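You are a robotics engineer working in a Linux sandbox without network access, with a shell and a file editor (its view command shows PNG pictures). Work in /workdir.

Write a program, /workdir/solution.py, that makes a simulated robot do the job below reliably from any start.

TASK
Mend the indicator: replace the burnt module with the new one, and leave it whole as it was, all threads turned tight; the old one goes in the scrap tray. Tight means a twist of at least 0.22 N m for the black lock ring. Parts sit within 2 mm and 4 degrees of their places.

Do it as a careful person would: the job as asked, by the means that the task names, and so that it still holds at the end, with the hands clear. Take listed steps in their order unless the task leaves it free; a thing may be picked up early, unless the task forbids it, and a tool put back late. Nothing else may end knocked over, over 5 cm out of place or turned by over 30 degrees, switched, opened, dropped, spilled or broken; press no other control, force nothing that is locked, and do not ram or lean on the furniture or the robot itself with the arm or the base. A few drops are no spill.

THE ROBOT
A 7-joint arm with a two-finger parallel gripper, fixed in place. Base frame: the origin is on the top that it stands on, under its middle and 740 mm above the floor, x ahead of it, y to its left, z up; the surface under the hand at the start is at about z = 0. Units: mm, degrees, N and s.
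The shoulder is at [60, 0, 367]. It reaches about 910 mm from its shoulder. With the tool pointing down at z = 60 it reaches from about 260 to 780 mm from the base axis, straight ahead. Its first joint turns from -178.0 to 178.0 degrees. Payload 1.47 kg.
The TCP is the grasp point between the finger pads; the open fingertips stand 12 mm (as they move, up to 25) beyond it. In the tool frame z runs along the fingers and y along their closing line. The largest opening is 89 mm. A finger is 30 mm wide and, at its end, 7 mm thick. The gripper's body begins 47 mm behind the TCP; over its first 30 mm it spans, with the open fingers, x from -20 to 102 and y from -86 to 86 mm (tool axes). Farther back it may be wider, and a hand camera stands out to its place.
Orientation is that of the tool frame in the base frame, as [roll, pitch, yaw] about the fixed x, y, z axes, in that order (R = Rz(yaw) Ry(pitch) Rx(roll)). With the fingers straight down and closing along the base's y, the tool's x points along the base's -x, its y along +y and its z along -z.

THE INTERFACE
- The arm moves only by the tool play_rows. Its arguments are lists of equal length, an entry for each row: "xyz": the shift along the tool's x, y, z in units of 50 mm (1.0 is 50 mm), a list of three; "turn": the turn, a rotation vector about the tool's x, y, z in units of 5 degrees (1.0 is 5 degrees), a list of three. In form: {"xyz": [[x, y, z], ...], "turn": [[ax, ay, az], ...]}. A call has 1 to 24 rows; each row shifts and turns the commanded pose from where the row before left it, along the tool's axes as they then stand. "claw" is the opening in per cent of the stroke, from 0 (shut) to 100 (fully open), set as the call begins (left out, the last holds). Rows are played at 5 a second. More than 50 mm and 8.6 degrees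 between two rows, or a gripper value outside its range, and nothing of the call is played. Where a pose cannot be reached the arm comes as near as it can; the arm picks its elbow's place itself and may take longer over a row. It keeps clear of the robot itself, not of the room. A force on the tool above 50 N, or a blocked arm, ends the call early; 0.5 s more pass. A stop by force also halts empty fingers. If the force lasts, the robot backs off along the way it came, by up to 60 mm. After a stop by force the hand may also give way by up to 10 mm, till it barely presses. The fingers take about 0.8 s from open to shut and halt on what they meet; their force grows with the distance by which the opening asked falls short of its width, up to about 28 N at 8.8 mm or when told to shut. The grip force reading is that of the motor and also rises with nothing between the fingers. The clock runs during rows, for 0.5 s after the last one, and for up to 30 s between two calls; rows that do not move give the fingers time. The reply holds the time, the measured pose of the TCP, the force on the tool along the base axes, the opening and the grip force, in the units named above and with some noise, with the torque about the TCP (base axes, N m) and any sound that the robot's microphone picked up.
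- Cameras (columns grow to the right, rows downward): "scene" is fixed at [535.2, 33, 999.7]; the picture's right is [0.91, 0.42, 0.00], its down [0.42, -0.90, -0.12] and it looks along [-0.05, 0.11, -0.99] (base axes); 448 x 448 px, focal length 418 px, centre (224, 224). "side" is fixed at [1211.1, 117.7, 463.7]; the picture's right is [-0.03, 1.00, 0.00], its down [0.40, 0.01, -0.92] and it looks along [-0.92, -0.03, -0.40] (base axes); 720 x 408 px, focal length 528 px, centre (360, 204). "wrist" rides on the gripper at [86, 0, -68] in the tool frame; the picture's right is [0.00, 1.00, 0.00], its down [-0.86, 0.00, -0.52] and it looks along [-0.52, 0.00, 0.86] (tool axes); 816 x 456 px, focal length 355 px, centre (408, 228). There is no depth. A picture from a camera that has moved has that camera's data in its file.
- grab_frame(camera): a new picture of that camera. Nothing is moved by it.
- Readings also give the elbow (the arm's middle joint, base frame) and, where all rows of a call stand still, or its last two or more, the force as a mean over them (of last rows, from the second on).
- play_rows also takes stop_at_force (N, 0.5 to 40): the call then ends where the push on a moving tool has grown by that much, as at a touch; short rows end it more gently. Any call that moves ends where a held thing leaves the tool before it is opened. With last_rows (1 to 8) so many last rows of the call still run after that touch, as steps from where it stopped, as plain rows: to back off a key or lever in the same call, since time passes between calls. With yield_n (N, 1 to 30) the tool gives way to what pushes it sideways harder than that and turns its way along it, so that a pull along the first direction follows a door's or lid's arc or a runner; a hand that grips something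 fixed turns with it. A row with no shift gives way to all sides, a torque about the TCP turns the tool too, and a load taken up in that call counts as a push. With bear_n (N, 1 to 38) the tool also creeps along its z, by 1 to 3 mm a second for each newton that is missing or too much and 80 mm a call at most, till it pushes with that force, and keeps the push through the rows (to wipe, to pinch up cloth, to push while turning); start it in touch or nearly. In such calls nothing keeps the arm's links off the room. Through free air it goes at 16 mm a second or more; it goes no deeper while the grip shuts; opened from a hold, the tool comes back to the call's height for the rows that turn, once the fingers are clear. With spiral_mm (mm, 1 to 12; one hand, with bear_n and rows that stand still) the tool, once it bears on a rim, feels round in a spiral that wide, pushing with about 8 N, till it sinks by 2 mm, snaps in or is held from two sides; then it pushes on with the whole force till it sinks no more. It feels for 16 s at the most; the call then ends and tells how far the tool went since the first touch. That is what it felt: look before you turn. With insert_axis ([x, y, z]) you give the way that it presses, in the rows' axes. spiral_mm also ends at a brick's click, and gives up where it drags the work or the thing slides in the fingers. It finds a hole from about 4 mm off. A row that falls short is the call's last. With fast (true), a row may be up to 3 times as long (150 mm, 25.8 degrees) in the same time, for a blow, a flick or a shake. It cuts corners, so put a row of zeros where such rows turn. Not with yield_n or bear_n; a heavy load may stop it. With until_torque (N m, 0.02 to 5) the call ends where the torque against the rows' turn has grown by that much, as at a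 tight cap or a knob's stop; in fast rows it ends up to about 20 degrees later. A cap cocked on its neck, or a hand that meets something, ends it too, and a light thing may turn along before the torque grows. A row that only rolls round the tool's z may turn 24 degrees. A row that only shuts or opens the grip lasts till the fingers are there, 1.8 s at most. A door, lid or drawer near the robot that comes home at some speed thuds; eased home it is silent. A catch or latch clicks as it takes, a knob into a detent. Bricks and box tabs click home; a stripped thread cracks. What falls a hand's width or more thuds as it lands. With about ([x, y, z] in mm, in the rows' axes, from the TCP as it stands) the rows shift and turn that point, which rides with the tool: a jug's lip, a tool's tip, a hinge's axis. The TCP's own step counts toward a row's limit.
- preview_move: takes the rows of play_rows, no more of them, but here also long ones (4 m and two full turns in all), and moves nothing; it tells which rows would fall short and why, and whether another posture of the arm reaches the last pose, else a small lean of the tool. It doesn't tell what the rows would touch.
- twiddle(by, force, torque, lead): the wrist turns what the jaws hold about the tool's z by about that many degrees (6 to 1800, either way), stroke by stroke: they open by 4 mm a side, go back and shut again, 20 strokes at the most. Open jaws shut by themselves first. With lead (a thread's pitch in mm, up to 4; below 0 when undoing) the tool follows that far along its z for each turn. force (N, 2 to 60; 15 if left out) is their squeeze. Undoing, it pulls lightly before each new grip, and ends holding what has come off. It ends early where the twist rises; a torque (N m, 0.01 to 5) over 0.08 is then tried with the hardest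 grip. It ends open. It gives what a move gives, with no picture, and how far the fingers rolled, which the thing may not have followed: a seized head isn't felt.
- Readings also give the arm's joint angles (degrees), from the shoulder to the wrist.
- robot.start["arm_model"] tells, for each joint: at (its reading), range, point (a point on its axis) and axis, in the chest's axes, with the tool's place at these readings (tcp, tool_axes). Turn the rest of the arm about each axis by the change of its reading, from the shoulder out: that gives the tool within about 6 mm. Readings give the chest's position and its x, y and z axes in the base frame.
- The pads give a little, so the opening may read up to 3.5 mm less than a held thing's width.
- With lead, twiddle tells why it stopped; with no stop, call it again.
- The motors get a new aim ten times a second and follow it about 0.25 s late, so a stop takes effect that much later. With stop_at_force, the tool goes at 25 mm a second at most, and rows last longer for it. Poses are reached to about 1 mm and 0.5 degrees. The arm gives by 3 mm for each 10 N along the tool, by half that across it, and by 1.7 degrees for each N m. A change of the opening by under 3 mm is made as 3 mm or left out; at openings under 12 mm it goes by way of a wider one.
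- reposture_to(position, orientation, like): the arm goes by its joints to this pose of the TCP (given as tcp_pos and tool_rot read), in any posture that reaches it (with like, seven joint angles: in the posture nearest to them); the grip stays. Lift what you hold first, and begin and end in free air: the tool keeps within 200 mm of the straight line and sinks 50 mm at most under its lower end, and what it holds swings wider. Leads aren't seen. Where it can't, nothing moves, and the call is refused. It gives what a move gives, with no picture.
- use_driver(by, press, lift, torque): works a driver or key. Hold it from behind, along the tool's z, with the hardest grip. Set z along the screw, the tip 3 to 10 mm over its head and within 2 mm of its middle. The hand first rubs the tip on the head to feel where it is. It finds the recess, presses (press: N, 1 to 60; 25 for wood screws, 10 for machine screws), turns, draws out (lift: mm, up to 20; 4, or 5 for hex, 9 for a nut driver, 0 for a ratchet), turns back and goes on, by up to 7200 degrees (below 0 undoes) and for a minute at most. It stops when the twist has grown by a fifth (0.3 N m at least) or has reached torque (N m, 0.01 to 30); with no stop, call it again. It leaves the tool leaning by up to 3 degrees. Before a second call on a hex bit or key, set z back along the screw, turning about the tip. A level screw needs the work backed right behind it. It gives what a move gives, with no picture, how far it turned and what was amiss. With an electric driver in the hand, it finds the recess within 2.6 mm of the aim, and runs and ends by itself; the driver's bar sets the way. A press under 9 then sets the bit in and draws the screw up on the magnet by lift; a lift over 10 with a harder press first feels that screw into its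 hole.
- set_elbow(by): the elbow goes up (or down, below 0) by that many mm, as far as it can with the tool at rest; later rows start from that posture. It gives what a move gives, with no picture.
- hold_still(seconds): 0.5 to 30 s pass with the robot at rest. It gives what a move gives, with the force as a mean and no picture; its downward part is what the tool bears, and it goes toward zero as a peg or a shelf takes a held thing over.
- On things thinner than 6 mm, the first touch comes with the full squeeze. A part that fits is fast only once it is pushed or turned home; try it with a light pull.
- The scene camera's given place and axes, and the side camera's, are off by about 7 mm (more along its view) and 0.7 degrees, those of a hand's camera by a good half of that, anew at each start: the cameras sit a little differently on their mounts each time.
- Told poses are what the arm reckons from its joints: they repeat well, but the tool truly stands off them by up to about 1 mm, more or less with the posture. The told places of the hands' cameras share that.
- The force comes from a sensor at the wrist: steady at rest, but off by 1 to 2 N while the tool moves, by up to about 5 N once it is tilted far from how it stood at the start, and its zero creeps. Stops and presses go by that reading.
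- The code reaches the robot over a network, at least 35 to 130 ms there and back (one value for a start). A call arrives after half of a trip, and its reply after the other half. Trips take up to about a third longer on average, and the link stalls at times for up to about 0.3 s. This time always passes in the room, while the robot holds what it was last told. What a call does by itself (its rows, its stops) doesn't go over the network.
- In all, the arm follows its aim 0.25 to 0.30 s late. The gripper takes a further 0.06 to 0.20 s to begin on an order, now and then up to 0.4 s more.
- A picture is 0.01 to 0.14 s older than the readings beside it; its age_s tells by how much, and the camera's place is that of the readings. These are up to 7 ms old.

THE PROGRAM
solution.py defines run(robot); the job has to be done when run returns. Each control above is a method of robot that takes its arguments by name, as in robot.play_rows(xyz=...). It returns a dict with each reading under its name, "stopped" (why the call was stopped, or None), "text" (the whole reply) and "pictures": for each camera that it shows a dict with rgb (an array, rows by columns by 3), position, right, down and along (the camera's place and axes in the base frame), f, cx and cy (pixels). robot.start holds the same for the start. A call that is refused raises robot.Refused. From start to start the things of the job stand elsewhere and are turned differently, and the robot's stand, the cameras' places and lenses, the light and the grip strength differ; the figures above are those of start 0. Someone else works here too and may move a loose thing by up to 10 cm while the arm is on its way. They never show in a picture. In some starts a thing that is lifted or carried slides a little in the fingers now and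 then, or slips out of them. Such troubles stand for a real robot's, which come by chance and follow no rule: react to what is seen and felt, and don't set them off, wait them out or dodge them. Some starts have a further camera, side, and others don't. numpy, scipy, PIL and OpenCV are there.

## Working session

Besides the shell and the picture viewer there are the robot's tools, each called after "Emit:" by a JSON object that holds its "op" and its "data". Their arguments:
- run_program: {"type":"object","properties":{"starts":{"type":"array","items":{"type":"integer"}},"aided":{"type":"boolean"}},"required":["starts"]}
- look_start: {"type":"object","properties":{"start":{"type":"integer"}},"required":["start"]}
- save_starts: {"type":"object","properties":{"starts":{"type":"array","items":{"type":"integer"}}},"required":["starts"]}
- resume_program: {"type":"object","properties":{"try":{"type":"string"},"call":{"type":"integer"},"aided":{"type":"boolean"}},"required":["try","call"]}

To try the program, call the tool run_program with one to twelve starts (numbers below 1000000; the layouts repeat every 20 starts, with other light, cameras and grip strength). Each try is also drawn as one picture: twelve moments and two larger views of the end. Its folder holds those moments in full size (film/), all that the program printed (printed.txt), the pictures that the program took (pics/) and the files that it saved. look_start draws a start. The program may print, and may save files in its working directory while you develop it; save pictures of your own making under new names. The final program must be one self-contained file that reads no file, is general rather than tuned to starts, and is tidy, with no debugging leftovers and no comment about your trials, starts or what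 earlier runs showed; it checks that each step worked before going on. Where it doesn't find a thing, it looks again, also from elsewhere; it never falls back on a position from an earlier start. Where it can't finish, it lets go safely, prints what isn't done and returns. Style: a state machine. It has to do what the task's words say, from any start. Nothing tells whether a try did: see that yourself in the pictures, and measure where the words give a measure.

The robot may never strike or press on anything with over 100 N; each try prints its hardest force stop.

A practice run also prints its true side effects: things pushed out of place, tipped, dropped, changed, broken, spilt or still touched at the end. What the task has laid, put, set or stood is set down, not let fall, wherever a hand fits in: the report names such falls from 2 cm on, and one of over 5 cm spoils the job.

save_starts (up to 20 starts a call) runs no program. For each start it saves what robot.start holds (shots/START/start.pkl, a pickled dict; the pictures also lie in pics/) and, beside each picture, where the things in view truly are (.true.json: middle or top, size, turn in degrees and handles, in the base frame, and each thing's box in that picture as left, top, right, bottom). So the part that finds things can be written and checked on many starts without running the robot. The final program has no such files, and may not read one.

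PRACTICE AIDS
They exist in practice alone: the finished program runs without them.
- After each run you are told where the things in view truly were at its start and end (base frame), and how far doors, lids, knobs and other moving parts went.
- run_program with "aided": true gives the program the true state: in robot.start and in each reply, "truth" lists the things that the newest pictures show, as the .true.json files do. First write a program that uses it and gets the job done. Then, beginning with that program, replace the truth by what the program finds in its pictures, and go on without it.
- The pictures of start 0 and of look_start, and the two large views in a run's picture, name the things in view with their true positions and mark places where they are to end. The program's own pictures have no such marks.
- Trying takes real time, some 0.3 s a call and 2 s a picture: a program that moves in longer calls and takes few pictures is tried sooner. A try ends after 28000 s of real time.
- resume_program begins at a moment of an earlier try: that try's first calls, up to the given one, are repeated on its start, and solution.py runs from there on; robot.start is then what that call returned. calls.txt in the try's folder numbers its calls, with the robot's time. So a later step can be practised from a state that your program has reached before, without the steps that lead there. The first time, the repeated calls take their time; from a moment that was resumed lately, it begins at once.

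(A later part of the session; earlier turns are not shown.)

```bash
cd /workdir && cat src/f_find.py
```

```text
# ---------------------------------------------------------------- finding things

def every_axis():
    """Directions some 20 degrees apart."""
    counts = {15: 6, 30: 10, 50: 14, 70: 17, 90: 18, 110: 17, 130: 14, 150: 10, 165: 6}
    return [UP, -UP] + [direction(heading, lean) for lean, count in counts.items()
                        for heading in np.linspace(0.0, 360.0, count, endpoint=False)]


class Finder:
    """Finds the fixtures and the parts; where a thing does not show, it looks from elsewhere."""

    SURE, LIKELY = 0.66, 0.48
    FLAT, FIRM = (1.0, 1.0, 0.01, 0.01, 0.01, 0.01), (2.0, 2.0, 1.0, 2.0, 2.0, 2.0)
    LOOSE, HELD = (5.0, 5.0, 8.0, 10.0, 10.0, 10.0), (1.0, 0.3, 3.0, 0.3, 5.0, 0.01)

    def __init__(self, hand, eyes):
        self.hand, self.eyes, self.arm, self.bench = hand, eyes, hand.arm, hand.bench

    def sweep(self, pos, swings):
        """Headings that swing so far from the radial one, in the order that is nearest to hand."""
        return [radial(pos) + swing for swing in sorted(swings, reverse=wrap(self.arm.heading - radial(pos)) > 0.0)]

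    def look_round(self, pos, swings):
        views = []
        for heading in self.sweep(pos, swings):
            self.arm.move(pos, heading)
            views.append(self.eyes.look())
        return views

    def first_views(self):
        yield self.eyes.look()
        yield self.eyes.overview()
        for heading in (0.0, 50.0, -50.0, 100.0, -100.0):
            self.arm.unfold(SHOULDER + 440.0 * direction(heading))
            yield from self.look_round(self.arm.pos, (-90.0, 90.0))

    def survey(self):
        """Finds the lamp, calibrates the hand camera on it and maps its surroundings."""
        for view in self.first_views():
            score, pose = self.bench.lamp.spot(view)
            if score > 0.4 and self.calibrate(pose):
                return
            self.bench.lamp.pose = None
        raise Missing('the indicator is nowhere to be seen')

    def calibrate(self, rough):
        """Looks at the lamp from all round, from high up and from close by; tells whether all views agree."""
        lamp, eyes, swings = self.bench.lamp, self.eyes, (-100.0, -35.0, 35.0, 100.0)
        eyes.mount = np.zeros(6)
        self.arm.unfold(rough)
        high = self.look_round(at(rough, HIGH), swings)
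        score, lamp.pose = max((lamp.spot(view) for view in high), key=first)
        if score < 0.4:
            return False
        mount, _ = lamp.calibrate([view.coarse for view in high], eyes.mount, (12, 10, 8, 6, 4, 3))
        mount, score = lamp.calibrate(high, mount, (4, 3, 2, 2))
        if score < 0.55:
            return False
        eyes.mount = mount
        self.take_in(*high)
        low = [self.view_of(at(lamp.pose, 60.0), 75.0, heading) for heading in self.sweep(lamp.pose, swings)]
        eyes.mount, score = lamp.calibrate(high + low, mount, (6, 4, 3, 2, 2, 1.5, 1.5))
        return score > 0.55

    def take_in(self, *views):
        for view, tray in product(views, self.bench.trays):
            tray.follow(view)
        for view in views:
            self.bench.carve(view)

    def view_of(self, point, distance, wish, shun=None):
        self.hand.hover(*self.hand.vantage(point, distance, wish, shun))
        return self.eyes.look()

    def wide_views(self, point):
        """Views of the surroundings of point, then of the whole bench."""
        lamp = self.bench.lamp.pose
        middles = [at(point, 0.0), at(lamp, 0.0), *(SHOULDER * (1, 1, 0) + 480.0 * direction(radial(lamp) + swing) for swing in (35, -35))]
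        for (middle, distance), swing in product(zip(middles, (190.0, 280.0, HIGH, HIGH)), (-90.0, 90.0, 0.0)):
            try:
                pose = self.hand.vantage(middle, distance, radial(middle) + swing)
            except Trouble:
                continue
            self.hand.hover(*pose)
            view = self.eyes.look()
            self.take_in(view)
            yield view

    def find_tray(self, tray):
        """Makes sure of a tray's pose from close by."""
        def confirmed():
            view = self.view_of(at(tray.pose, 0.0), 120.0, radial(tray.pose))
            self.take_in(view)
            return tray.follow(view)

        if tray.pose is not None and confirmed():
            return
        for view in self.wide_views(self.bench.lamp.pose if tray.pose is None else tray.pose):
            if tray.follow(view) and confirmed():
                return
        raise Missing(f'the {tray.name} is nowhere to be seen')

    def judge(self, part, views, centre, axis, spread):
        """Fits a pose to all views; gives its likeness with it, which is nil where another part is known to lie."""
        centre, axis = part.fit([view.coarse for view in views], centre, axis, spread, (4, 3, 2))
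        centre, axis = part.fit(views, centre, axis, spread, (3, 2.5, 2, 1.5, 1.5))
        taken = apart(centre, self.bench.lamp.pose) > 5.0 and any(apart(other.centre, centre) < 6.0 for other in part.screens(centre))
        return 0.0 if taken else np.mean([part.likeness(view, centre, axis) for view in views]), centre, axis

    def guess(self, part, views, xy, reach, count):
        """The likeliest poses near xy, in any attitude and on anything that stands there."""
        levels = [self.bench.floor(xy, part)]
        if apart(xy, self.bench.lamp.pose) < 90.0:
            levels = {0.0, 12.0, 28.0, 54.0, 66.0, 78.0, 44.0, part.seat}
        scans = [(*part.scan(view.coarse, at(xy, level + part.shape.depth(axis)), axis, reach), axis)
                 for view, level, axis in product(views, levels, every_axis())]
        return [self.judge(part, views, centre, axis, self.LOOSE) for _, centre, axis in sorted(scans, key=first, reverse=True)[:count]]

    def study(self, part, centre, axis, wish):
        """Looks closely from two sides. Gives the views, and the part's pose if it shows near centre."""
        main = self.hand.vantage(centre, 70.0, wish)[1]
        side = main + (70.0 if wrap(main - radial(centre)) < 0.0 else -70.0)
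        views = [self.view_of(centre, 70.0, side, main), self.view_of(centre, 70.0, wish)]
        for tray in self.bench.trays:
            tray.follow(views[1])
        best = max((self.judge(part, views, start, axis, self.FIRM)
                    for start in (centre, part.scan(views[1].coarse, centre, axis, 30.0)[1])), key=first)
        if best[0] < self.SURE:
            other = max(self.guess(part, views, centre, 40.0, 24), key=first)
            best = other if other[0] > best[0] + 0.04 else best
        return views, self.level(part, views, *best[1:]) if best[0] > self.LIKELY else None

    def level(self, part, views, centre, axis):
        """Makes a pose exact where the part plainly stands on the mat or in a tray."""
        standing = part.standing(centre, self.bench.floor(centre, part))
        if apart(centre, self.bench.lamp.pose) > 60.0 and tilt(axis) < 5.0 and abs(centre[2] - standing[2]) < 1.6:
            return part.fit(views, standing, UP, self.FLAT, (2.5, 2, 1.5))
        return centre, axis

    def find(self, part, wish):
        """Finds a part: where it was last, else among the stray things that wider views show."""
        last = part.centre
        views, pose = self.study(part, last, part.axis, wish)
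        tried = []
        for view in chain(views[::-1], self.wide_views(last)) if pose is None else ():
            strays = [stray for stray in self.bench.strays(view, part) if all(apart(stray, other) > 15.0 for other in tried)]
            guesses = [max(self.guess(part, [view], stray, 22.0, 4), key=first) for stray in strays]
            for score, centre, axis in sorted(guesses, key=first, reverse=True):
                if pose is None and score > 0.45 and len(tried) < 5:
                    tried.append(centre)
                    pose = self.study(part, centre, axis, wish)[1]
            if pose is not None:
                break
        if pose is None:
            raise Missing(f'the {part.name} is nowhere to be seen')
        part.centre, part.axis = pose

    def measure(self, part, centre, axis):
        """The place of a part between the fingers whose height and axis are known."""
        view = self.eyes.look()
        found, _ = part.fit([view], centre, axis, self.FLAT, (4, 3, 2.5, 2, 1.5, 1.5))
        return found if apart(found, centre) < 3.0 and part.likeness(view, found, axis) > 0.3 else centre

    def check_load(self):
        """Follows the load if it has slid in the fingers."""
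        hand, rot, view = self.hand, self.arm.rot, self.eyes.look()
        part, (centre, axis) = hand.load, hand.load_pose()
        best = (part.likeness(view, centre, axis) + 0.08, centre, axis)
        for sink, turn in product((0.0, 3.0, 6.0, 10.0), (0.0, -8.0, 8.0, -16.0, 16.0)):
            pose = part.fit([view], centre - sink * UP, turned(turn * rot[:, 1]) @ axis, self.HELD, axes=rot)
            best = max(best, (part.likeness(view, *pose) - 0.002 * (sink + abs(turn)), *pose), key=first)
        hand.hold(part, *best[1:])
```

```bash
cd /workdir && cat src/g_job.py; cat dev/rec.py; cat dev/lib.py; cat mk.sh
```

```text
# ---------------------------------------------------------------- the job

class State(Enum):
    SURVEY = auto()
    UNSCREW = auto()
    NEXT = auto()
    LOCATE = auto()
    PICK = auto()
    PARK = auto()
    SCRAP = auto()
    SEAT = auto()
    TIGHTEN = auto()
    VERIFY = auto()
    LEAVE = auto()
    END = auto()


class Job:
    """The state machine. Its agenda lists parts, each with the state that puts it where it is to go."""

    LEAD, SWING, PATIENCE = 2.0, 80.0, 24
    NUDGES = ((0.0, 0.0), (0.0, 0.0), (0.6, 0.0), (-0.6, 0.0), (0.0, 0.7), (0.0, -0.7), (1.3, 0.0), (-1.3, 0.0))

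    def __init__(self, robot):
        self.parts = self.new, self.burnt, reflector, diffuser, self.dome, self.ring = lamp_parts()
        self.lamp, self.bin, self.spares = Lamp(self.dome), Tray('scrap tray', 'red'), Tray('spares tray', 'yellow')
        self.bench = Bench(self.lamp, (self.bin, self.spares), self.parts)
        self.robot, self.arm = robot, Arm(robot)
        self.hand = Hand(self.arm, self.bench)
        self.finder = Finder(self.hand, Eyes(self.arm))
        self.stack = [self.new, reflector, diffuser, self.dome, self.ring]
        self.agenda = [*((part, State.PARK) for part in self.stack[:0:-1]), (self.burnt, State.SCRAP),
                       *((part, State.SEAT) for part in self.stack)]
        self.untouched = {self.burnt, reflector, diffuser, self.dome}
        self.headings, self.sockets = {}, {}
        self.setbacks, self.placed, self.tight, self.mended = 0, False, False, False
        self.handlers = {State.SURVEY: self.survey, State.UNSCREW: self.unscrew, State.NEXT: self.next,
                         State.LOCATE: self.locate, State.PICK: self.pick, State.PARK: self.park, State.SCRAP: self.scrap,
                         State.SEAT: self.seat, State.TIGHTEN: self.tighten, State.VERIFY: self.verify, State.LEAVE: self.leave}

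    def run(self):
        state = State.SURVEY
        while state is not State.END:
            try:
                state = self.handlers[state]()
            except (Trouble, self.robot.Refused) as trouble:
                state = self.recover(state, trouble)
            if self.setbacks > self.PATIENCE and state is not State.END:
                state = State.LEAVE
        self.report()

    @property
    def part(self):
        return self.agenda[0][0]

    @property
    def goal(self):
        return self.agenda[0][1]

    def home(self, part):
        return part.standing(self.lamp.pose, Lamp.TIGHT if part is self.ring and self.tight else part.seat)

    def wish(self, part):
        """The heading for a part: the one it was set down with, so that it goes back turned as it was."""
        return self.headings.get(part, radial(part.centre))

    def in_seat(self, part):
        home = self.home(part)
        proud = abs(part.centre[2] - home[2]) + part.shape.radius * np.radians(tilt(part.axis))
        return apart(part.centre, home) < 2.0 and proud < 2.2

    def arrived(self, part, goal):
        if goal is State.PARK:
            return apart(part.centre, self.lamp.pose) > 95.0
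        if goal is State.SCRAP:
            return self.bin.pose is not None and self.bin.inside(part.centre, Tray.HALF, -8.0) and part.centre[2] < 18.0
        return self.in_seat(part)

    # ------------------------------------------------------------ states

    def survey(self):
        self.arm.open(STROKE)
        self.finder.survey()
        for part in self.untouched:
            part.centre = self.home(part)
        self.ring.centre = self.ring.standing(self.lamp.pose, Lamp.TIGHT)
        return State.UNSCREW

    def unscrew(self):
        arm, ring = self.arm, self.ring
        self.tight = False
        for _ in range(10):
            self.take_ring(-self.SWING)
            self.turn_ring(-2.0 * self.SWING, 20.0)
            before = arm.pos
            if ring.centre[2] > self.home(ring)[2] - 2.0 and not arm.feel(5.0 * UP, 4.0, 1.0):
                self.hand.hold(ring, ring.centre + arm.pos - before, UP)
                return State.PARK
        raise Trouble('the lock ring does not come off')

    def next(self):
        self.agenda.pop(0)
        self.placed = False
        if not self.agenda:
            return State.TIGHTEN
        return State.PICK if self.part in self.untouched else State.LOCATE

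    def locate(self):
        part = self.part
        self.hand.clear()
        self.arm.open(STROKE)
        if part.centre is None:
            self.finder.find_tray(self.spares)
            part.centre = part.standing(self.spares.pose, Tray.FLOOR)
        self.finder.find(part, self.wish(part))
        if self.arrived(part, self.goal):
            return State.NEXT
        if self.placed:
            self.placed = False
            self.setback(f'the {part.name} is not yet where it is to go')
        return State.PICK

    def pick(self):
        arm, hand, part = self.arm, self.hand, self.part
        fresh = part in self.untouched
        self.untouched.discard(part)
        pos, heading, pitch, opening = hand.grip_pose(part, self.wish(part))
        hand.clear()
        arm.open(opening)
        hand.reach_in(pos, heading, pitch)
        if fresh and part is self.burnt:
            self.sockets[self.new] = self.finder.measure(part, part.centre, part.axis)
        hand.squeeze(part)
        centred = part.centre - ((part.centre - arm.pos) @ arm.rot[:, 1]) * arm.rot[:, 1]
        hand.hold(part, self.finder.measure(part, centred, part.axis), part.axis)
        return self.goal

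    def park(self):
        return self.put(self.bench.free_spots(self.arm.pos))

    def scrap(self):
        self.finder.find_tray(self.bin)
        spots = sorted(product((-22.0, 0.0, 22.0), (-18.0, 0.0, 18.0), (0.0,)), key=np.linalg.norm)
        return self.put(self.bin.place(self.bin.pose, np.array(spots)))

    def seat(self):
        """Lowers the part into the lamp. One that hangs askew is parked and taken afresh."""
        arm, hand, part = self.arm, self.hand, self.part
        if abs(righting(hand.lean)) > 8.0:
            return State.PARK
        hand.hover(*self.seat_pose())
        for nudge in self.NUDGES:
            self.finder.check_load()
            aim, heading, pitch = self.seat_pose()
            if abs(pitch) > 8.0:
                return State.PARK
            entry = self.bench.floor(self.lamp.pose) + 3.0 - part.seat
            arm.settle(aim + turned(heading * UP) @ (*nudge, entry), heading, pitch)
            if arm.feel(-(entry + 4.0) * UP, 3.0, 1.0) and arm.pos[2] < aim[2] + 1.5:
                hand.release()
                part.centre, part.axis, self.headings[part], self.placed = self.home(part), UP, heading, True
                return State.LOCATE
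            hand.clear()
        self.sockets.pop(part, None)
        raise Trouble(f'the {part.name} does not go into its seat')

    def tighten(self):
        """Runs the ring down until the twist rises, then turns it tight. Pads that slip are asked for a little less."""
        self.ring.centre, self.ring.axis = at(self.lamp.pose, self.ring.centre[2]), UP
        twist = 0.44
        for _ in range(14):
            self.take_ring(self.SWING)
            if self.turn_ring(2.0 * self.SWING, 10.0, until_torque=0.15):
                self.tight = self.turn_tight(twist)
                if self.tight:
                    return State.VERIFY
                twist = max(0.3, twist - 0.04)
        raise Trouble('the lock ring does not get tight')

    def verify(self):
        self.arm.open(STROKE)
        self.hand.clear()
        for part in (self.ring, self.dome):
            part.centre = self.home(part)
            self.finder.find(part, self.wish(part))
        self.mended = self.in_seat(self.ring) and self.in_seat(self.dome)
        if self.mended:
            return State.LEAVE
        self.setback('the lock ring is tight, but the lamp does not look shut')
        self.ring.centre, self.ring.axis = at(self.lamp.pose, self.ring.centre[2]), UP
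        self.agenda = [(self.ring, State.PARK), (self.dome, State.SEAT), (self.ring, State.SEAT)]
        return State.UNSCREW

    def leave(self):
        """Lets go of what is still held, once it rests on something, and takes the hand well up."""
        arm = self.arm
        if self.hand.load is not None:
            with suppress(Trouble):
                self.hand.hover(*self.hand.put_pose(self.bench.free_spots(arm.pos), radial(arm.pos)))
            arm.feel(-arm.pos[2] * UP, 3.0, 2.0)
            self.hand.release()
        arm.open(arm.width + 14.0)
        if self.lamp.pose is not None:
            self.hand.hover(at(self.lamp.pose, 250.0), radial(self.lamp.pose), 0.0)
        return State.END

    # ------------------------------------------------------------ their moves

    def take_ring(self, swing):
        """Shuts the fingers on the lock ring, wherever it is on its thread."""
        arm, ring = self.arm, self.ring
        pos, heading = ring.centre + (fingertip(ring.width) - ring.bite) * UP, radial(ring.centre) + swing
        arm.open(2.0 * ring.shape.radius + 14.0)
        if arm.twisted or np.linalg.norm(arm.pos - pos) > 7.0:
            self.hand.reach_in(pos, heading, 0.0)
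        arm.settle(pos, heading)
        self.hand.squeeze(ring)

    def turn_ring(self, angle, step, **options):
        """Turns the gripped ring, clockwise if angle is above zero; tells whether the twist stopped it."""
        arm, ring = self.arm, self.ring
        before = arm.heading
        stopped = arm.screw(angle, self.LEAD, step, **options)
        foot = ring.centre[2] - ring.shape.height / 2 + self.LEAD * wrap(arm.heading - before) / 360.0
        ring.centre = ring.standing(ring.centre, np.clip(foot, Lamp.TIGHT, ring.seat))
        return stopped

    def turn_tight(self, twist):
        """Turns the ring on in small steps; tells whether the mean of the last readings has reached twist."""
        readings = [0.0] * 3
        while len(readings) < 22:
            self.turn_ring(1.5, 1.5)
            readings.append(self.arm.twist)
            if np.mean(readings[-4:]) > twist:
                return True
        return False

    def seat_pose(self):
        """The hand's pose at which its load stands upright in the lamp.

        The new module's socket is narrow: it is taken to be where the burnt one showed between the fingers."""
        heading, pitch = radial(self.lamp.pose), righting(self.hand.lean)
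        home = self.home(self.part)
        return self.sockets.get(self.part, home) - attitude(heading, pitch) @ self.hand.offset, heading, pitch

    def put(self, spots):
        hand, part, wish = self.hand, self.part, radial(spots[0])
        hand.hover(*hand.put_pose(spots, wish))
        self.finder.check_load()
        pos, heading, pitch = hand.put_pose(spots, wish)
        hand.set_down(pos, heading, pitch)
        part.centre, part.axis = part.standing(part.centre, self.bench.floor(part.centre, part)), UP
        self.headings[part], self.placed = heading, True
        return State.LOCATE

    # ------------------------------------------------------------ setbacks

    def setback(self, what, weight=1):
        print(what)
        self.setbacks += weight

    def recover(self, state, trouble):
        self.setback(f'{state.name.lower()}: {trouble}', 7 if isinstance(trouble, Missing) else 1)
        if state is State.LEAVE:
            return State.END
        if isinstance(trouble, Dropped):
            self.hand.lose()
            self.check_below()
        if self.hand.load is not None:
            return State.PARK
        return state if state in (State.SURVEY, State.UNSCREW, State.TIGHTEN, State.VERIFY) else State.LOCATE

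    def check_below(self):
        """After a fall onto the lamp, the part is taken off again and the one under it is looked at."""
        part = self.part
        if self.goal is State.SEAT and part is not self.new and apart(part.centre, self.lamp.pose) < 60.0:
            self.agenda[:0] = [(part, State.PARK), (self.stack[self.stack.index(part) - 1], State.SEAT)]

    def report(self):
        for part, goal in self.agenda:
            print(f'not done: {goal.name.lower()} the {part.name}')
        print('the indicator is mended' if self.mended else 'not done: the lock ring is not seen to be home and tight')


def run(robot):
    Job(robot).run()


# ---- development recorder (not part of the final program)
import pickle as _pk, time as _tm
np.set_printoptions(precision=2, suppress=True, linewidth=200)
_TRUE={'new module':'new module','burnt module':'burnt module','reflector':'reflector cup','diffuser':'white diffuser','dome':'amber dome','lock ring':'black lock ring'}
_S=dict(n=0, truth={}, job=None, clock=0.0, tag='', reply=None, save=True, frame=None)
def _t(part):
    t=_S['truth'].get(_TRUE[part.name]); return t and (t['centre'], 'tilt', t['tilt'], 'yaw', t['yaw'])
def _log(*a): print('%6.1f'%_S['clock'], *a)
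class _Robot:
    def __init__(s, r): s.r=r; s.start=r.start; s.Refused=r.Refused
    def __getattr__(s, name):
        f=getattr(s.r, name)
        def call(**kw):
            r=f(**kw); _S['clock']=r.get('clock', _S['clock'])
            if name=='grab_frame': _S['truth']={t['name']:t for t in r.get('truth', [])}; _S['frame']=r['pictures'][kw['camera']]
            else: _S['reply']=r
            st=r.get('stopped')
            if st and 'asked' not in st: _log('   STOP', name, st[:200], r.get('tcp_pos'), r.get('ft_force'))
            for k,v in r.items():
                if ('sound' in k or 'heard' in k) and v: _log('   SOUND', k, v)
            return r
        return call
def _wrap(cls, name, after=None, before=None):
    f=getattr(cls, name)
    def g(self, *a, **k):
        m=before(self, *a, **k) if before else None
        r=f(self, *a, **k)
        if after: after(self, r, m, *a, **k)
        return r
    setattr(cls, name, g)
def _look(self, v, m):
    _S['n']+=1; j=_S['job']; p=dict(_S['frame']); rgb=p.pop('rgb'); v.n=_S['n']
    if _S['save']:
        held=j.hand.load and (j.hand.load.name, *j.hand.load_pose())
        _pk.dump(dict(pic=p, png=cv2.imencode('.png', np.asarray(rgb))[1], eye=v.told_eye, pos=v.hand[0], rot=v.hand[1], width=v.hand[2], mount=self.mount, truth=_S['truth'], held=held,
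                      parts={q.name:(q.centre,q.axis) for q in j.parts}, lamp=j.lamp.pose), open('shot_%03d_%s.pkl'%(_S['n'], _S['tag']), 'wb'))
_wrap(Eyes, 'look', _look)
def _state(name):
    def b(j):
        p=j.agenda[0][0].name.replace(' ','') if j.agenda else ''
        _S['tag']=name+'_'+p; _log(name.upper(), p, 'q', np.round(_S['reply']['joint angles']) if _S['reply'] else '')
    _wrap(Job, name, None, b)
for _n in 'survey unscrew locate pick park scrap seat tighten verify leave'.split(): _state(_n)
_wrap(Lamp, 'calibrate', lambda s, r, m, *a: _log('  cal', r[0], 'score %.2f'%r[1], s.pose, _t(s.dome)))
_J=[]
_wrap(Finder, 'judge', lambda s, r, m, *a: _J.append(r))
def _study(s, r, m, part, *a):
    b=max(_J, key=first); _log('  study', part.name, 'like %.2f/%.2f n%d'%(max(x[0] for x in _J[:2]), b[0], len(_J)), 'raw', b[1], 'tilt %.1f'%tilt(b[2]), '->', r[1] and r[1][0], '#%d'%_S['n'], 'T', _t(part)); _J.clear()
_wrap(Finder, 'study', _study, lambda *a: _J.clear())
_wrap(Arm, 'unfold', lambda s, r, m, *a: _log('  unfold', m, '->', np.round(s.joints)), lambda s, *a: np.round(s.joints))
Job.PATIENCE = 9
_wrap(Finder, 'measure', lambda s, r, m, part, c, ax: _log('  measure', part.name, r, 'd', r-c, 'tcp', s.arm.pos, 'h %.1f p %.1f w %.1f'%(s.arm.heading, s.arm.pitch, s.arm.width), '#%d'%_S['n'], 'T', _t(part)))
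_wrap(Finder, 'check_load', lambda s, r, m: _log('  load', s.hand.load_pose()[0], 'moved', s.hand.offset-m[0], 'lean %.1f>%.1f'%(righting(m[1]), righting(s.hand.lean)), 'w', s.arm.width, '#%d'%_S['n'], 'T', _t(s.hand.load)), lambda s: (s.hand.offset, s.hand.lean))
_wrap(Finder, 'find_tray', lambda s, r, m, t: _log('  tray', t.name, t.pose, 'T', (_S['truth'].get(t.name) or {}).get('centre')))
def _feel(s, r, m, shift, *a):
    h=_S['job'].hand; x=''
    if h.load is not None:
        c=h.load_pose()[0]; x='foot %.1f'%(c[2]-h.load.shape.height/2)
        if apart(c, _S['job'].lamp.pose)<5: x+=' off %s'%((c-_S['job'].sockets.get(h.load, _S['job'].home(h.load)))@turned(s.heading*UP))[:2]
    _log('  feel %.1f'%shift[2], r, s.pos, 'p %.1f'%s.pitch, _S['reply']['ft_force'], x)
_wrap(Arm, 'feel', _feel)
_wrap(Job, 'turn_ring', lambda s, r, m, *a, **k: a[0]!=1.5 and _log('  turn', a, k, r, 'by %.1f'%wrap(m-s.arm.heading), s.arm.pos, _S['reply']['ft_force'], 'Tz', s.arm.twist, 'w', s.arm.width), lambda s, *a, **k: s.arm.heading)
_TW=[]
_wrap(Job, 'turn_ring', lambda s, r, m, *a, **k: a[0]==1.5 and _TW.append(s.arm.twist))
def _yaw(s):
    s.robot.grab_frame(camera='wrist'); return _t(s.ring)
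_wrap(Job, 'turn_tight', lambda s, r, m, *a: (_log('  tight', a, r, _TW, 'from', m, 'to', _yaw(s)), _TW.clear()), lambda s, *a: _yaw(s))
_HOOKS=[]
def run(robot):
    j=_S['job']=Job(_Robot(robot))
    for h in _HOOKS: h(j)
    j.run(); _log('end; setbacks', j.setbacks, 'cpu %.0f'%_tm.process_time())
import glob, json, sys, os, pickle, time
for f in sorted(glob.glob('/workdir/src/*.py')): exec(compile(open(f).read(), f, 'exec'))
np.set_printoptions(precision=2,suppress=True,linewidth=180)
def pic(path):
    c=json.load(open(path.replace('.png','.json')))
    c={k:(np.array(v) if isinstance(v,list) else v) for k,v in c.items()}
    c['rgb']=cv2.cvtColor(cv2.imread(path),cv2.COLOR_BGR2RGB); return c
def wview(path, width=88.8, mount=None):
    p=pic(path); right,down,along=p['right'],p['down'],p['along']
    rot=np.stack([-0.519*along-0.855*down,right,0.855*along-0.519*down],1)
    v=View(p,None,(p['position']-rot@np.array([86.4,0,-67.7]),rot,width)); v.label=os.path.basename(path)
    if mount is not None: v.remount(mount)
    return v
def load(pat, mount=None):
    out=[]
    for f in sorted(glob.glob(pat)):
        d=pickle.load(open(f,'rb'))
        if 'png' in d: d['pic']['rgb']=cv2.imdecode(d['png'],1)
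        v=View(d['pic'],d.get('eye'),(d['pos'],d['rot'],d['width']) if d['pic']['rgb'].shape[1]==816 else None)
        m=d.get('mount') if mount is None else mount
        if m is not None and v.hand is not None: v.remount(m)
        v.truth=d['truth']; v.label=os.path.basename(f)[5:-4]; v.d=d; out.append(v)
    return out
def overlay(v, P, box=None, k=3, col=(255,0,255), im=None, pad=25, gamma=.8):
    uv=v.project(P)
    if box is None: box=(int(max(0,uv[:,0].min()-pad)),int(max(0,uv[:,1].min()-pad)),int(uv[:,0].max()+pad),int(uv[:,1].max()+pad))
    if im is None: im=crop(v,box,k,gamma)
    for u in ((uv-box[:2]+.5)*k-.5): cv2.circle(im,(int(round(u[0])),int(round(u[1]))),0 if k<3 else 1,col,-1)
    return im
def crop(v,box,k=2,gamma=.8):
    im=cv2.resize((255*(v.rgb[box[1]:box[3],box[0]:box[2]]/255)**gamma).astype(np.uint8),None,fx=k,fy=k,interpolation=cv2.INTER_CUBIC if k>=1 else cv2.INTER_AREA)
    cv2.putText(im,getattr(v,'label',''),(3,12),0,.4,(255,255,0),1); return im
def sheet(ims, cols, path='/tmp/a.png'):
    w=max(i.shape[1] for i in ims); h=max(i.shape[0] for i in ims); M=np.zeros((h*((len(ims)+cols-1)//cols),w*min(cols,len(ims)),3),np.uint8)
    for k,i in enumerate(ims): M[k//cols*h:k//cols*h+i.shape[0],k%cols*w:k%cols*w+i.shape[1]]=i
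    cv2.imwrite(path,M[...,::-1])
TRUE={'new module':'new module','burnt module':'burnt module','reflector':'reflector cup','diffuser':'white diffuser','dome':'amber dome','lock ring':'black lock ring'}
PART=dict(zip(('new','burnt','refl','diff','dome','ring'),lamp_parts()))
#!/bin/bash
# mk.sh [extra files]: builds solution.py from src/, with dev extras appended
cd /workdir && cat src/*.py "$@" > solution.py && python3 -m py_compile solution.py && wc -l solution.py
```

```bash
cd /workdir && ls runs | tail -30; sed -n '/SEAT diffuser/,$p' runs/021_start31/printed.txt | cut -c1-230 | head -90
```

```text
008_start0
009_start10
009_start4
010_start10
011_start10
012_start10
013_start10
013_start23
014_start30
015_start30
016_start30
017_start30
018_start30
019_start30
020_start21
020_start25
020_start37
020_start39
021_start20
021_start22
021_start26
021_start27
021_start28
021_start29
021_start31
021_start32
021_start33
021_start36
021_start43
021_start59
 500.4 SEAT diffuser q [ 25.  41.  -7. 115.  10.  25.  31.]
 506.3   load [450.24 -29.48  87.45] moved [ 0. -0.  0.] lean -0.0>-0.0 w 35.7 #47 T ([451.0, -30.0, 87.0], 'tilt', 0, 'yaw', -179.0)
 512.0   feel -13.8 True [450.9 -29.2  90.1] p 0.1 [0.1, 0.3, 0.4] foot 61.6 off [ 0.37 -0.06]
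 514.5 LOCATE diffuser q [  8.  12. -11. 146.   6.  23.  -4.]
 524.0   study diffuser like 0.70/0.70 n2 raw [450.16 -29.42  70.12] tilt 1.5 -> [450.16 -29.42  70.12] #49 T ([450.0, -30.0, 70.0], 'tilt', 0, 'yaw', -179.0)
 524.0 LOCATE dome q [ 10.   7. -14. 145.   4.  28.  -3.]
 532.9   study dome like 0.95/0.95 n2 raw [591.08  49.67  21.68] tilt 0.8 -> [590.97  49.66  21.5 ] #51 T ([591.0, 49.0, 21.0], 'tilt', 0, 'yaw', 165.0)
 532.9 PICK dome q [ 20.  35. -15. 113.  15.  35.  14.]
 538.0   feel -35.5 False [591.2  50.2  40.4] p 0.1 [0.3, 0.2, -0.6] 
 542.1   measure dome [590.41  49.67  21.5 ] d [-0.61 -0.15 -0.  ] tcp [590.9  49.9  38. ] h -19.8 p 0.1 w 41.5 #52 T ([591.0, 49.0, 21.0], 'tilt', 0, 'yaw', 165.0)
 542.1 SEAT dome q [ 18.  42. -12. 111.  18.  28.  13.]
 547.8   load [449.75 -29.11 109.47] moved [-0.6   0.23  1.43] lean 0.1>3.5 w 41.5 #53 T ([451.0, -29.0, 111.0], 'tilt', 0, 'yaw', -180.0)
 555.9   feel -41.4 True [449.4 -28.1 108.9] p 3.3 [0.0, 0.1, -0.1] foot 69.4 off [-0.34  0.66]
 558.2   load [448.98 -29.01 111.44] moved [-0. -0. -0.] lean 3.5>3.5 w 41.5 #54 T ([450.0, -29.0, 113.0], 'tilt', 2, 'yaw', -179.0)
 563.1   feel -41.4 True [449.3 -28.5 109.1] p 3.7 [0.0, 0.3, 0.0] foot 69.6 off [-0.28  0.35]
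 565.5   load [449.41 -29.73 111.64] moved [ 0. -0. -0.] lean 3.5>3.5 w 41.5 #55 T ([450.0, -30.0, 113.0], 'tilt', 2, 'yaw', -179.0)
 570.5   feel -41.4 True [449.8 -28.  108.7] p 3.5 [0.1, 0.4, 0.0] foot 69.2 off [0.12 0.66]
 572.9   load [449.21 -29.32 111.74] moved [ 0. -0. -0.] lean 3.5>3.5 w 41.5 #56 T ([450.0, -29.0, 113.0], 'tilt', 2, 'yaw', -180.0)
 578.0   feel -41.4 True [448.9 -28.3 108.8] p 3.7 [0.0, 0.1, 0.0] foot 69.3 off [-0.7   0.39]
 580.4   load [448.68 -28.93 112.04] moved [-0.  0.  0.] lean 3.5>3.5 w 41.5 #57 T ([450.0, -29.0, 113.0], 'tilt', 2, 'yaw', -180.0)
 586.5   feel -41.4 True [449.5 -28.3 108.7] p 3.3 [0.2, 0.0, 0.0] foot 69.2 off [-0.22  0.47]
 588.8   load [448.64 -28.71 112.24] moved [-0.  0.  0.] lean 3.5>3.5 w 41.5 #58 T ([450.0, -29.0, 113.0], 'tilt', 1, 'yaw', -180.0)
 597.1   feel -41.4 True [448.9 -29.6 108.5] p 3.3 [0.1, 0.3, 0.0] foot 69.0 off [-0.73 -0.87]
 599.5   load [448.27 -30.31 112.14] moved [ 0. -0.  0.] lean 3.5>3.5 w 41.5 #59 T ([449.0, -30.0, 113.0], 'tilt', 1, 'yaw', -180.0)
 604.7   feel -41.4 True [450.5 -28.7 108.5] p 3.7 [0.1, 0.3, 0.2] foot 69.0 off [0.93 0.24]
 607.1   load [450.71 -29.03 111.54] moved [ 0.  0. -0.] lean 3.5>3.5 w 41.5 #60 T ([452.0, -29.0, 113.0], 'tilt', 0, 'yaw', -179.0)
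 612.5   feel -41.4 True [448.6 -28.7 108.2] p 3.3 [0.0, 0.0, -0.1] foot 68.7 off [-1.09  0.  ]
seat: the dome does not go into its seat
 613.7 PARK dome q [ 15.   7. -18. 149.   6.  21.  -4.]
 618.6   load [560.39  89.35  76.34] moved [ 0. -0.  0.] lean 3.5>3.5 w 41.5 #61 T ([562.0, 88.0, 78.0], 'tilt', 0, 'yaw', 165.0)
 622.2   feel -47.8 False [559.3  90.6  46.3] p 3.8 [0.3, 0.2, -0.1] foot 6.8
 623.3   feel -14.0 True [559.2  90.6  46.2] p 3.7 [-0.1, 0.1, 0.3] foot 6.7
 626.0 LOCATE dome q [ 24.  31. -12. 122.  10.  25.  24.]
 635.4   study dome like 0.96/0.96 n2 raw [560.94  89.12  21.89] tilt 0.6 -> [560.77  89.2   21.5 ] #63 T ([561.0, 88.0, 21.0], 'tilt', 0, 'yaw', 164.0)
the dome is not yet where it is to go
 635.4 PICK dome q [ 20.  31. -10. 119.  10.  31.  23.]
 640.8   feel -36.6 False [561.1  89.4  39.2] p -0.2 [0.5, 0.4, -0.1] 
 648.0   measure dome [560.52  89.37  21.5 ] d [-0.39 -0.22 -0.  ] tcp [560.6  89.7  39.1] h -19.7 p 0.3 w 41.5 #64 T ([561.0, 88.0, 21.0], 'tilt', 0, 'yaw', 164.0)
 648.0 SEAT dome q [ 19.  38.  -8. 118.  12.  24.  22.]
 653.6   load [448.97 -28.84 111.2 ] moved [-0.  0.  0.] lean 0.3>0.3 w 41.5 #65 T ([449.0, -29.0, 111.0], 'tilt', 0, 'yaw', 179.0)
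 664.4   feel -41.4 True [449.6 -29.3  83.2] p 0.5 [0.1, 0.0, 0.4] foot 44.1 off [ 0.02 -0.24]
 667.0 LOCATE dome q [ 10.  10. -13. 146.   6.  24.  -4.]
 676.5   study dome like 0.95/0.95 n2 raw [449.94 -29.56  65.57] tilt 0.7 -> [449.94 -29.56  65.57] #67 T ([450.0, -30.0, 65.0], 'tilt', 0, 'yaw', 180.0)
 676.5 LOCATE lockring q [ 10.   7. -14. 146.   4.  28.  -2.]
 686.6   study lock ring like 0.67/0.67 n2 raw [449.74  99.25   7.8 ] tilt 1.3 -> [449.86  99.31   8.  ] #69 T ([451.0, 98.0, 8.0], 'tilt', 0, 'yaw', 0.0)
 686.6 PICK lockring q [ 11.  20.   3. 142.  -3.  18.   3.]
 692.5   feel -48.1 False [449.7  99.6  25.4] p -0.1 [0.0, 0.1, 0.1] 
 698.5   measure lock ring [450.22  98.84   8.  ] d [ 0.22  0.08 -0.  ] tcp [449.8  98.8  23.8] h 14.0 p 0.2 w 57.1 #70 T ([451.0, 98.0, 8.0], 'tilt', 0, 'yaw', 0.0)
 698.5 SEAT lockring q [ 14.  30.   0. 140.  -3.  10.   3.]
 704.0   load [449.91 -29.43 107.2 ] moved [-0.  0.  0.] lean 0.2>0.2 w 57.1 #71 T ([450.0, -30.0, 107.0], 'tilt', 0, 'yaw', -18.0)
 717.8   feel -54.2 True [449.2 -29.3  64.1] p 0.2 [-0.4, 0.1, 0.1] foot 40.3 off [-0.05  0.06]
 720.1 LOCATE lockring q [  1.  16.  -4. 146.   4.  18.  -2.]
 729.5   study lock ring like 0.78/0.78 n2 raw [449.67 -29.53  47.65] tilt 3.6 -> [449.67 -29.53  47.65] #73 T ([450.0, -30.0, 48.0], 'tilt', 0, 'yaw', -18.0)
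 729.5 TIGHTEN  q [  4.  10.  -8. 146.   3.  24.  -2.]
 736.0   feel -21.1 False [449.5 -29.5  64.6] p -0.1 [-0.2, 0.2, -0.2] 
 747.0   turn (160.0, 10.0) {'until_torque': 0.15} False by 160.3 [450.1 -28.8  63. ] [-3.5, 3.2, 3.9] Tz 0.01 w 58.0
 757.6   feel -22.2 False [450.2 -28.9  64. ] p 0.3 [0.0, -0.1, 0.2] 
 765.3   turn (160.0, 10.0) {'until_torque': 0.15} False by 159.8 [450.1 -28.9  61.3] [1.2, 1.1, 0.3] Tz -0.01 w 57.7
 775.8   feel -21.3 False [449.8 -29.2  63.8] p 0.1 [0.0, 0.1, 0.1] 
 782.6   turn (160.0, 10.0) {'until_torque': 0.15} False by 160.4 [450.2 -28.6  60.8] [-0.6, 3.0, 2.9] Tz 0.04 w 57.1
 793.2   feel -21.7 False [449.5 -28.5  62.6] p -0.1 [0.0, 0.1, 0.1] 
 801.0   turn (160.0, 10.0) {'until_torque': 0.15} False by 160.4 [450.1 -28.7  59.9] [-0.9, 1.1, 3.9] Tz 0.03 w 57.1
 811.9   feel -20.9 False [449.2 -29.4  60.9] p -0.1 [-0.2, -0.1, -0.4] 
 822.7   turn (160.0, 10.0) {'until_torque': 0.15} False by 159.8 [450.1 -28.5  59.2] [-0.4, 3.1, 2.7] Tz 0.03 w 57.7
 832.7   unfold [ 31.  21. -31. 144.  31.  21. -22.] -> [ -4. -16.  -0. 131.  -0.  65.  -0.]
 837.6   feel -21.9 False [449.6 -29.7  59.8] p 0.3 [0.0, 0.0, 0.0] 
 842.2   turn (160.0, 10.0) {'until_torque': 0.15} True by 99.3 [450.5 -29.1  59.6] [0.7, 0.9, 0.1] Tz -0.03 w 56.8
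 849.1   tight (0.44,) True [0.04, 0.11, 0.04, 0.18, 0.2, 0.52, 0.6, 0.71] from ([450.0, -30.0, 43.0], 'tilt', 0, 'yaw', 167.0) to ([450.0, -30.0, 43.0], 'tilt', 0, 'yaw', 158.0)
 849.1 VERIFY  q [ 21.  24. -20. 143.  28.  16.   9.]
 860.9   study lock ring like 0.77/0.77 n2 raw [449.38 -29.47  42.75] tilt 3.2 -> [449.38 -29.47  42.75] #75 T ([450.0, -30.0, 43.0], 'tilt', 0, 'yaw', 158.0)
 870.9   study dome like 0.95/0.95 n2 raw [449.81 -30.09  65.64] tilt 0.2 -> [449.81 -30.09  65.64] #77 T ([450.0, -31.0, 65.0], 'tilt', 0, 'yaw', 180.0)
 870.9 LEAVE  q [ 17.   8. -21. 146.   7.  27.  -6.]
the indicator is mended
 873.8 end; setbacks 2 cpu 21
```

```bash
cd /workdir && for s in 20 22 43 26 27 28 29 31 32 33 36; do echo "== $s"; awk '/SEAT dome/{f=1} /SEAT lock/{f=0} f' runs/021_start$s/printed.txt | grep -E "feel|load" | grep -E "off|load" | cut -c1-200 | head -14; grep "study diffuser" runs/021_start$s/printed.txt | tail -1 | cut -c1-220; grep "cal" runs/021_start$s/printed.txt | tail -1 | cut -c1-220; done
```

```text
== 20
 527.0   load [468.   -58.9   74.39] moved [-1.26 -0.01  1.55] lean -9.9>-11.1 w 41.7 #58 T ([469.0, -59.0, 76.0], 'tilt', 1, 'yaw', 75.0)
 580.3   load [449.94  69.37 109.96] moved [-1.12 -0.08  1.44] lean 0.1>1.8 w 41.7 #62 T ([451.0, 70.0, 111.0], 'tilt', 0, 'yaw', 92.0)
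 586.6   feel -41.0 True [451.1  69.9 113. ] p 2.1 [0.8, -0.5, 0.0] foot 72.9 off [ 0.53 -0.16]
 589.0   load [451.17  69.84 111.84] moved [ 0. -0.  0.] lean 1.8>1.8 w 41.7 #63 T ([452.0, 70.0, 113.0], 'tilt', 2, 'yaw', 93.0)
 594.0   feel -41.0 True [451.   69.9 109.3] p 2.0 [0.8, -0.5, -0.5] foot 69.2 off [ 0.39 -0.14]
 596.4   load [450.9   69.93 112.24] moved [-0. -0.  0.] lean 1.8>1.8 w 41.7 #64 T ([452.0, 70.0, 114.0], 'tilt', 1, 'yaw', 92.0)
 601.3   feel -41.0 True [451.4  70.3 109.4] p 2.0 [0.7, -0.5, 0.0] foot 69.3 off [0.86 0.18]
 603.7   load [451.71  69.98 111.64] moved [-0.  0. -0.] lean 1.8>1.8 w 41.7 #65 T ([453.0, 70.0, 113.0], 'tilt', 1, 'yaw', 93.0)
 612.4   feel -41.0 True [451.2  70.1  94.3] p 1.8 [0.8, -0.4, -0.1] foot 54.2 off [ 0.56 -0.01]
 615.0   load [450.67  69.84 111.24] moved [-0. -0. -0.] lean 1.8>1.8 w 41.7 #66 T ([452.0, 70.0, 113.0], 'tilt', 1, 'yaw', 92.0)
 622.3   feel -41.0 True [450.7  70.3 112.5] p 1.9 [1.0, -0.5, -0.5] foot 72.4 off [0.14 0.37]
 624.7   load [450.42  70.34 111.34] moved [0. 0. 0.] lean 1.8>1.8 w 41.7 #67 T ([451.0, 71.0, 113.0], 'tilt', 0, 'yaw', 92.0)
 629.1   feel -41.0 True [451.4  69.1 112.6] p 1.9 [0.9, -0.3, 0.1] foot 72.5 off [ 0.62 -0.93]
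 631.5   load [451.12  69.24 111.04] moved [0. 0. 0.] lean 1.8>1.8 w 41.7 #68 T ([452.0, 70.0, 113.0], 'tilt', 0, 'yaw', 92.0)
 498.2   study diffuser like 0.81/0.81 n2 raw [450.96  69.45  70.03] tilt 0.5 -> [450.96  69.45  70.03] #54 T ([450.0, 70.0, 70.0], 'tilt', 0, 'yaw', 180.0)
  40.8   cal [ 0.87 -2.88  6.5   0.25 -0.24 -0.19] score 0.82 [450.55  69.85   0.38] ([450.0, 70.0, 65.0], 'tilt', 0, 'yaw', 180.0)
== 22
 535.0   load [450.02 -30.39 111.1 ] moved [ 0. -0.  0.] lean -0.2>-0.2 w 41.6 #53 T ([450.0, -30.0, 111.0], 'tilt', 0, 'yaw', -179.0)
 545.5   feel -40.6 True [451.2 -30.6  82.4] p -0.1 [0.3, 0.2, 0.7] foot 43.9 off [ 0.23 -0.29]
 501.6   study diffuser like 0.78/0.78 n2 raw [451.2  -30.    69.74] tilt 0.2 -> [451.2  -30.    69.74] #49 T ([451.0, -30.0, 70.0], 'tilt', 0, 'yaw', 180.0)
  40.5   cal [ 1.07 -3.58  2.8   0.17  0.02  0.31] score 0.93 [450.54 -30.48  -0.08] ([450.0, -30.0, 65.0], 'tilt', 0, 'yaw', 180.0)
== 43
 538.2   load [549.84  69.04 111.1 ] moved [-0. -0.  0.] lean 0.3>0.3 w 41.6 #53 T ([550.0, 69.0, 111.0], 'tilt', 0, 'yaw', 180.0)
 551.1   feel -40.5 True [550.7  69.5  83.2] p 0.3 [0.5, -0.4, 0.6] foot 44.4 off [ 0.89 -0.25]
 512.0   study diffuser like 0.73/0.73 n2 raw [550.15  70.08  69.54] tilt 0.4 -> [550.15  70.08  69.54] #49 T ([550.0, 70.0, 70.0], 'tilt', 0, 'yaw', 177.0)
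  40.4   cal [-2.63 -0.48 -6.17  0.09  0.09  0.33] score 0.92 [549.89  69.58   0.02] ([550.0, 70.0, 65.0], 'tilt', 0, 'yaw', 180.0)
== 26
 439.6   load [548.62 120.25 110.3 ] moved [-0. -0.  0.] lean 0.1>0.1 w 41.6 #53 T ([550.0, 120.0, 110.0], 'tilt', 0, 'yaw', 180.0)
 450.1   feel -40.4 True [549.4 121.1  83.1] p 0.3 [-0.2, -0.2, 0.4] foot 44.0 off [0.37 0.36]
 416.0   study diffuser like 0.78/0.78 n2 raw [549.52 121.22  69.54] tilt 0.1 -> [549.52 121.22  69.54] #49 T ([550.0, 120.0, 70.0], 'tilt', 0, 'yaw', -180.0)
  38.9   cal [-1.66  4.54  7.94 -0.21 -0.2  -0.57] score 0.91 [548.94 120.75   0.01] ([550.0, 120.0, 65.0], 'tilt', 0, 'yaw', -180.0)
== 27
 459.6   load [500.65 119.87 110.7 ] moved [-0. -0.  0.] lean -0.4>-0.4 w 41.6 #51 T ([501.0, 120.0, 110.0], 'tilt', 0, 'yaw', 165.0)
 470.4   feel -40.7 True [500.2 120.3  82.1] p -0.3 [0.0, 0.2, -0.4] foot 43.8 off [-0.19  0.09]
 434.4   study diffuser like 0.77/0.77 n2 raw [500.1  119.03  69.78] tilt 0.1 -> [500.1  119.03  69.78] #47 T ([500.0, 119.0, 70.0], 'tilt', 0, 'yaw', -179.0)
  42.0   cal [-1.79 -6.14  4.16  0.15  0.45 -0.53] score 0.93 [500.6  120.1   -0.59] ([500.0, 120.0, 65.0], 'tilt', 0, 'yaw', 180.0)
== 28
 446.3   load [449.09  70.52 110.  ] moved [-0. -0. -0.] lean 0.2>0.2 w 41.3 #53 T ([450.0, 70.0, 110.0], 'tilt', 0, 'yaw', -180.0)
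 458.9   feel -40.3 True [449.9  70.7  82.6] p 0.2 [0.1, -0.7, 0.5] foot 44.4 off [0.6  0.27]
 421.6   study diffuser like 0.74/0.74 n2 raw [449.75  70.56  69.38] tilt 0.3 -> [449.75  70.56  69.38] #49 T ([451.0, 70.0, 70.0], 'tilt', 0, 'yaw', 180.0)
  39.1   cal [-4.16 -0.28 -3.03  0.22 -0.13  0.05] score 0.91 [449.12  70.49   0.26] ([450.0, 70.0, 65.0], 'tilt', 0, 'yaw', 180.0)
== 29
 475.0   load [280.4 451.2 110.8] moved [-0. -0.  0.] lean 0.0>0.0 w 42.1 #56 T ([281.0, 451.0, 111.0], 'tilt', 0, 'yaw', -90.0)
 487.6   feel -40.4 True [280.8 450.6  82.3] p 0.2 [0.0, 0.3, 0.7] foot 44.0 off [ 0.63 -0.41]
 451.1   study diffuser like 0.68/0.68 n2 raw [280.   450.61  69.32] tilt 0.9 -> [280.   450.61  69.32] #52 T ([280.0, 450.0, 70.0], 'tilt', 0, 'yaw', -86.0)
  38.9   cal [-1.23 -2.76 -3.21 -0.36  0.15  0.21] score 0.91 [279.91 450.07  90.17] ([280.0, 450.0, 65.0], 'tilt', 0, 'yaw', -90.0)
== 31
 547.8   load [449.75 -29.11 109.47] moved [-0.6   0.23  1.43] lean 0.1>3.5 w 41.5 #53 T ([451.0, -29.0, 111.0], 'tilt', 0, 'yaw', -180.0)
 555.9   feel -41.4 True [449.4 -28.1 108.9] p 3.3 [0.0, 0.1, -0.1] foot 69.4 off [-0.34  0.66]
 558.2   load [448.98 -29.01 111.44] moved [-0. -0. -0.] lean 3.5>3.5 w 41.5 #54 T ([450.0, -29.0, 113.0], 'tilt', 2, 'yaw', -179.0)
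 563.1   feel -41.4 True [449.3 -28.5 109.1] p 3.7 [0.0, 0.3, 0.0] foot 69.6 off [-0.28  0.35]
 565.5   load [449.41 -29.73 111.64] moved [ 0. -0. -0.] lean 3.5>3.5 w 41.5 #55 T ([450.0, -30.0, 113.0], 'tilt', 2, 'yaw', -179.0)
 570.5   feel -41.4 True [449.8 -28.  108.7] p 3.5 [0.1, 0.4, 0.0] foot 69.2 off [0.12 0.66]
 572.9   load [449.21 -29.32 111.74] moved [ 0. -0. -0.] lean 3.5>3.5 w 41.5 #56 T ([450.0, -29.0, 113.0], 'tilt', 2, 'yaw', -180.0)
 578.0   feel -41.4 True [448.9 -28.3 108.8] p 3.7 [0.0, 0.1, 0.0] foot 69.3 off [-0.7   0.39]
 580.4   load [448.68 -28.93 112.04] moved [-0.  0.  0.] lean 3.5>3.5 w 41.5 #57 T ([450.0, -29.0, 113.0], 'tilt', 2, 'yaw', -180.0)
 586.5   feel -41.4 True [449.5 -28.3 108.7] p 3.3 [0.2, 0.0, 0.0] foot 69.2 off [-0.22  0.47]
 588.8   load [448.64 -28.71 112.24] moved [-0.  0.  0.] lean 3.5>3.5 w 41.5 #58 T ([450.0, -29.0, 113.0], 'tilt', 1, 'yaw', -180.0)
 597.1   feel -41.4 True [448.9 -29.6 108.5] p 3.3 [0.1, 0.3, 0.0] foot 69.0 off [-0.73 -0.87]
 599.5   load [448.27 -30.31 112.14] moved [ 0. -0.  0.] lean 3.5>3.5 w 41.5 #59 T ([449.0, -30.0, 113.0], 'tilt', 1, 'yaw', -180.0)
 604.7   feel -41.4 True [450.5 -28.7 108.5] p 3.7 [0.1, 0.3, 0.2] foot 69.0 off [0.93 0.24]
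 524.0   study diffuser like 0.70/0.70 n2 raw [450.16 -29.42  70.12] tilt 1.5 -> [450.16 -29.42  70.12] #49 T ([450.0, -30.0, 70.0], 'tilt', 0, 'yaw', -179.0)
  40.0   cal [-1.49  4.07 -7.58 -0.3   0.38  0.33] score 0.86 [449.66 -29.4    0.37] ([450.0, -30.0, 65.0], 'tilt', 0, 'yaw', 180.0)
== 32
 708.9   load [ 515.72 -120.22  111.3 ] moved [-0.  0.  0.] lean 0.1>0.1 w 41.6 #60 T ([517.0, -120.0, 111.0], 'tilt', 0, 'yaw', -45.0)
 714.5   feel -40.7 True [ 517.3 -119.7  106.3] p -0.0 [-0.6, 0.5, 0.3] foot 67.3 off [0.66 0.73]
 716.9   load [ 516.12 -119.92  111.2 ] moved [ 0. -0.  0.] lean 0.1>0.1 w 41.6 #61 T ([517.0, -120.0, 111.0], 'tilt', 0, 'yaw', -45.0)
 723.6   feel -40.7 True [ 516.6 -120.2  106.1] p -0.1 [-0.8, 0.2, 0.1] foot 67.1 off [0.08 0.07]
 726.0   load [ 515.66 -119.3   111.  ] moved [-0.  0. -0.] lean 0.1>0.1 w 41.6 #62 T ([516.0, -119.0, 111.0], 'tilt', 0, 'yaw', -45.0)
 732.7   feel -40.7 True [ 517.8 -120.8  106.6] p 0.2 [-0.6, 0.4, -0.2] foot 67.6 off [ 1.48 -0.07]
 735.1   load [ 516.66 -119.8   110.9 ] moved [-0.  0.  0.] lean 0.1>0.1 w 41.6 #63 T ([517.0, -120.0, 111.0], 'tilt', 0, 'yaw', -45.0)
 740.9   feel -40.7 True [ 516.4 -120.6  106.5] p 0.3 [-0.3, 0.2, 0.1] foot 67.5 off [ 0.11 -0.46]
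 743.3   load [ 515.55 -120.59  110.9 ] moved [ 0. -0.  0.] lean 0.1>0.1 w 41.6 #64 T ([516.0, -120.0, 111.0], 'tilt', 0, 'yaw', -45.0)
 749.9   feel -40.7 True [ 517.  -119.2  106. ] p 0.2 [-0.7, 0.4, 0.0] foot 67.0 off [0.31 1.05]
 752.3   load [ 515.97 -119.24  111.1 ] moved [-0.  0. -0.] lean 0.1>0.1 w 41.6 #65 T ([516.0, -119.0, 111.0], 'tilt', 0, 'yaw', -45.0)
 758.0   feel -40.7 True [ 516.7 -120.9  106.3] p 0.2 [-0.5, 0.6, -0.2] foot 67.3 off [ 0.44 -0.61]
 760.5   load [ 515.88 -120.53  110.9 ] moved [-0.  0.  0.] lean 0.1>0.1 w 41.6 #66 T ([516.0, -120.0, 111.0], 'tilt', 0, 'yaw', -45.0)
 769.9   feel -40.7 True [ 517.5 -120.5  103.3] p -0.0 [-0.2, 0.2, 0.3] foot 64.3 off [1.05 0.01]
 682.9   study diffuser like 0.84/0.84 n2 raw [ 516.33 -120.56   69.8 ] tilt 0.2 -> [ 516.33 -120.56   69.8 ] #56 T ([517.0, -120.0, 70.0], 'tilt', 0, 'yaw', -45.0)
  40.7   cal [-1.22  3.23  3.5  -0.18 -0.08 -0.06] score 0.86 [ 516.07 -120.25  134.94] ([516.0, -120.0, 65.0], 'tilt', 0, 'yaw', -45.0)
== 33
 564.9   load [ 499.13 -229.66  111.4 ] moved [-0.  0. -0.] lean 0.2>0.2 w 41.6 #57 T ([500.0, -230.0, 111.0], 'tilt', 0, 'yaw', -180.0)
 575.6   feel -41.1 True [ 501.3 -230.4   82.7] p 0.3 [0.5, 0.2, 1.2] foot 43.8 off [1.22 0.17]
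 534.2   study diffuser like 0.73/0.73 n2 raw [ 499.45 -230.36   70.11] tilt 0.4 -> [ 499.45 -230.36   70.11] #53 T ([500.0, -230.0, 70.0], 'tilt', 0, 'yaw', -180.0)
  40.3   cal [-2.34 -0.5  -1.15 -0.23  0.05 -0.26] score 0.90 [ 499.73 -229.99   -0.05] ([500.0, -230.0, 65.0], 'tilt', 0, 'yaw', 180.0)
== 36
 632.6   load [550.05  19.83 110.7 ] moved [-0. -0. -0.] lean -0.2>-0.2 w 42.0 #60 T ([550.0, 20.0, 111.0], 'tilt', 0, 'yaw', 179.0)
 643.5   feel -40.8 True [551.3  19.8  82.2] p -0.2 [0.3, 0.3, -0.1] foot 44.1 off [ 0.58 -0.07]
 605.6   study diffuser like 0.87/0.87 n2 raw [550.94  19.71  69.82] tilt 0.6 -> [550.94  19.71  69.82] #56 T ([550.0, 19.0, 70.0], 'tilt', 0, 'yaw', 180.0)
  41.1   cal [ 1.77 -2.38 -2.89  0.16  0.06  0.03] score 0.92 [550.4   19.87   0.43] ([550.0, 20.0, 65.0], 'tilt', 0, 'yaw', 180.0)
```

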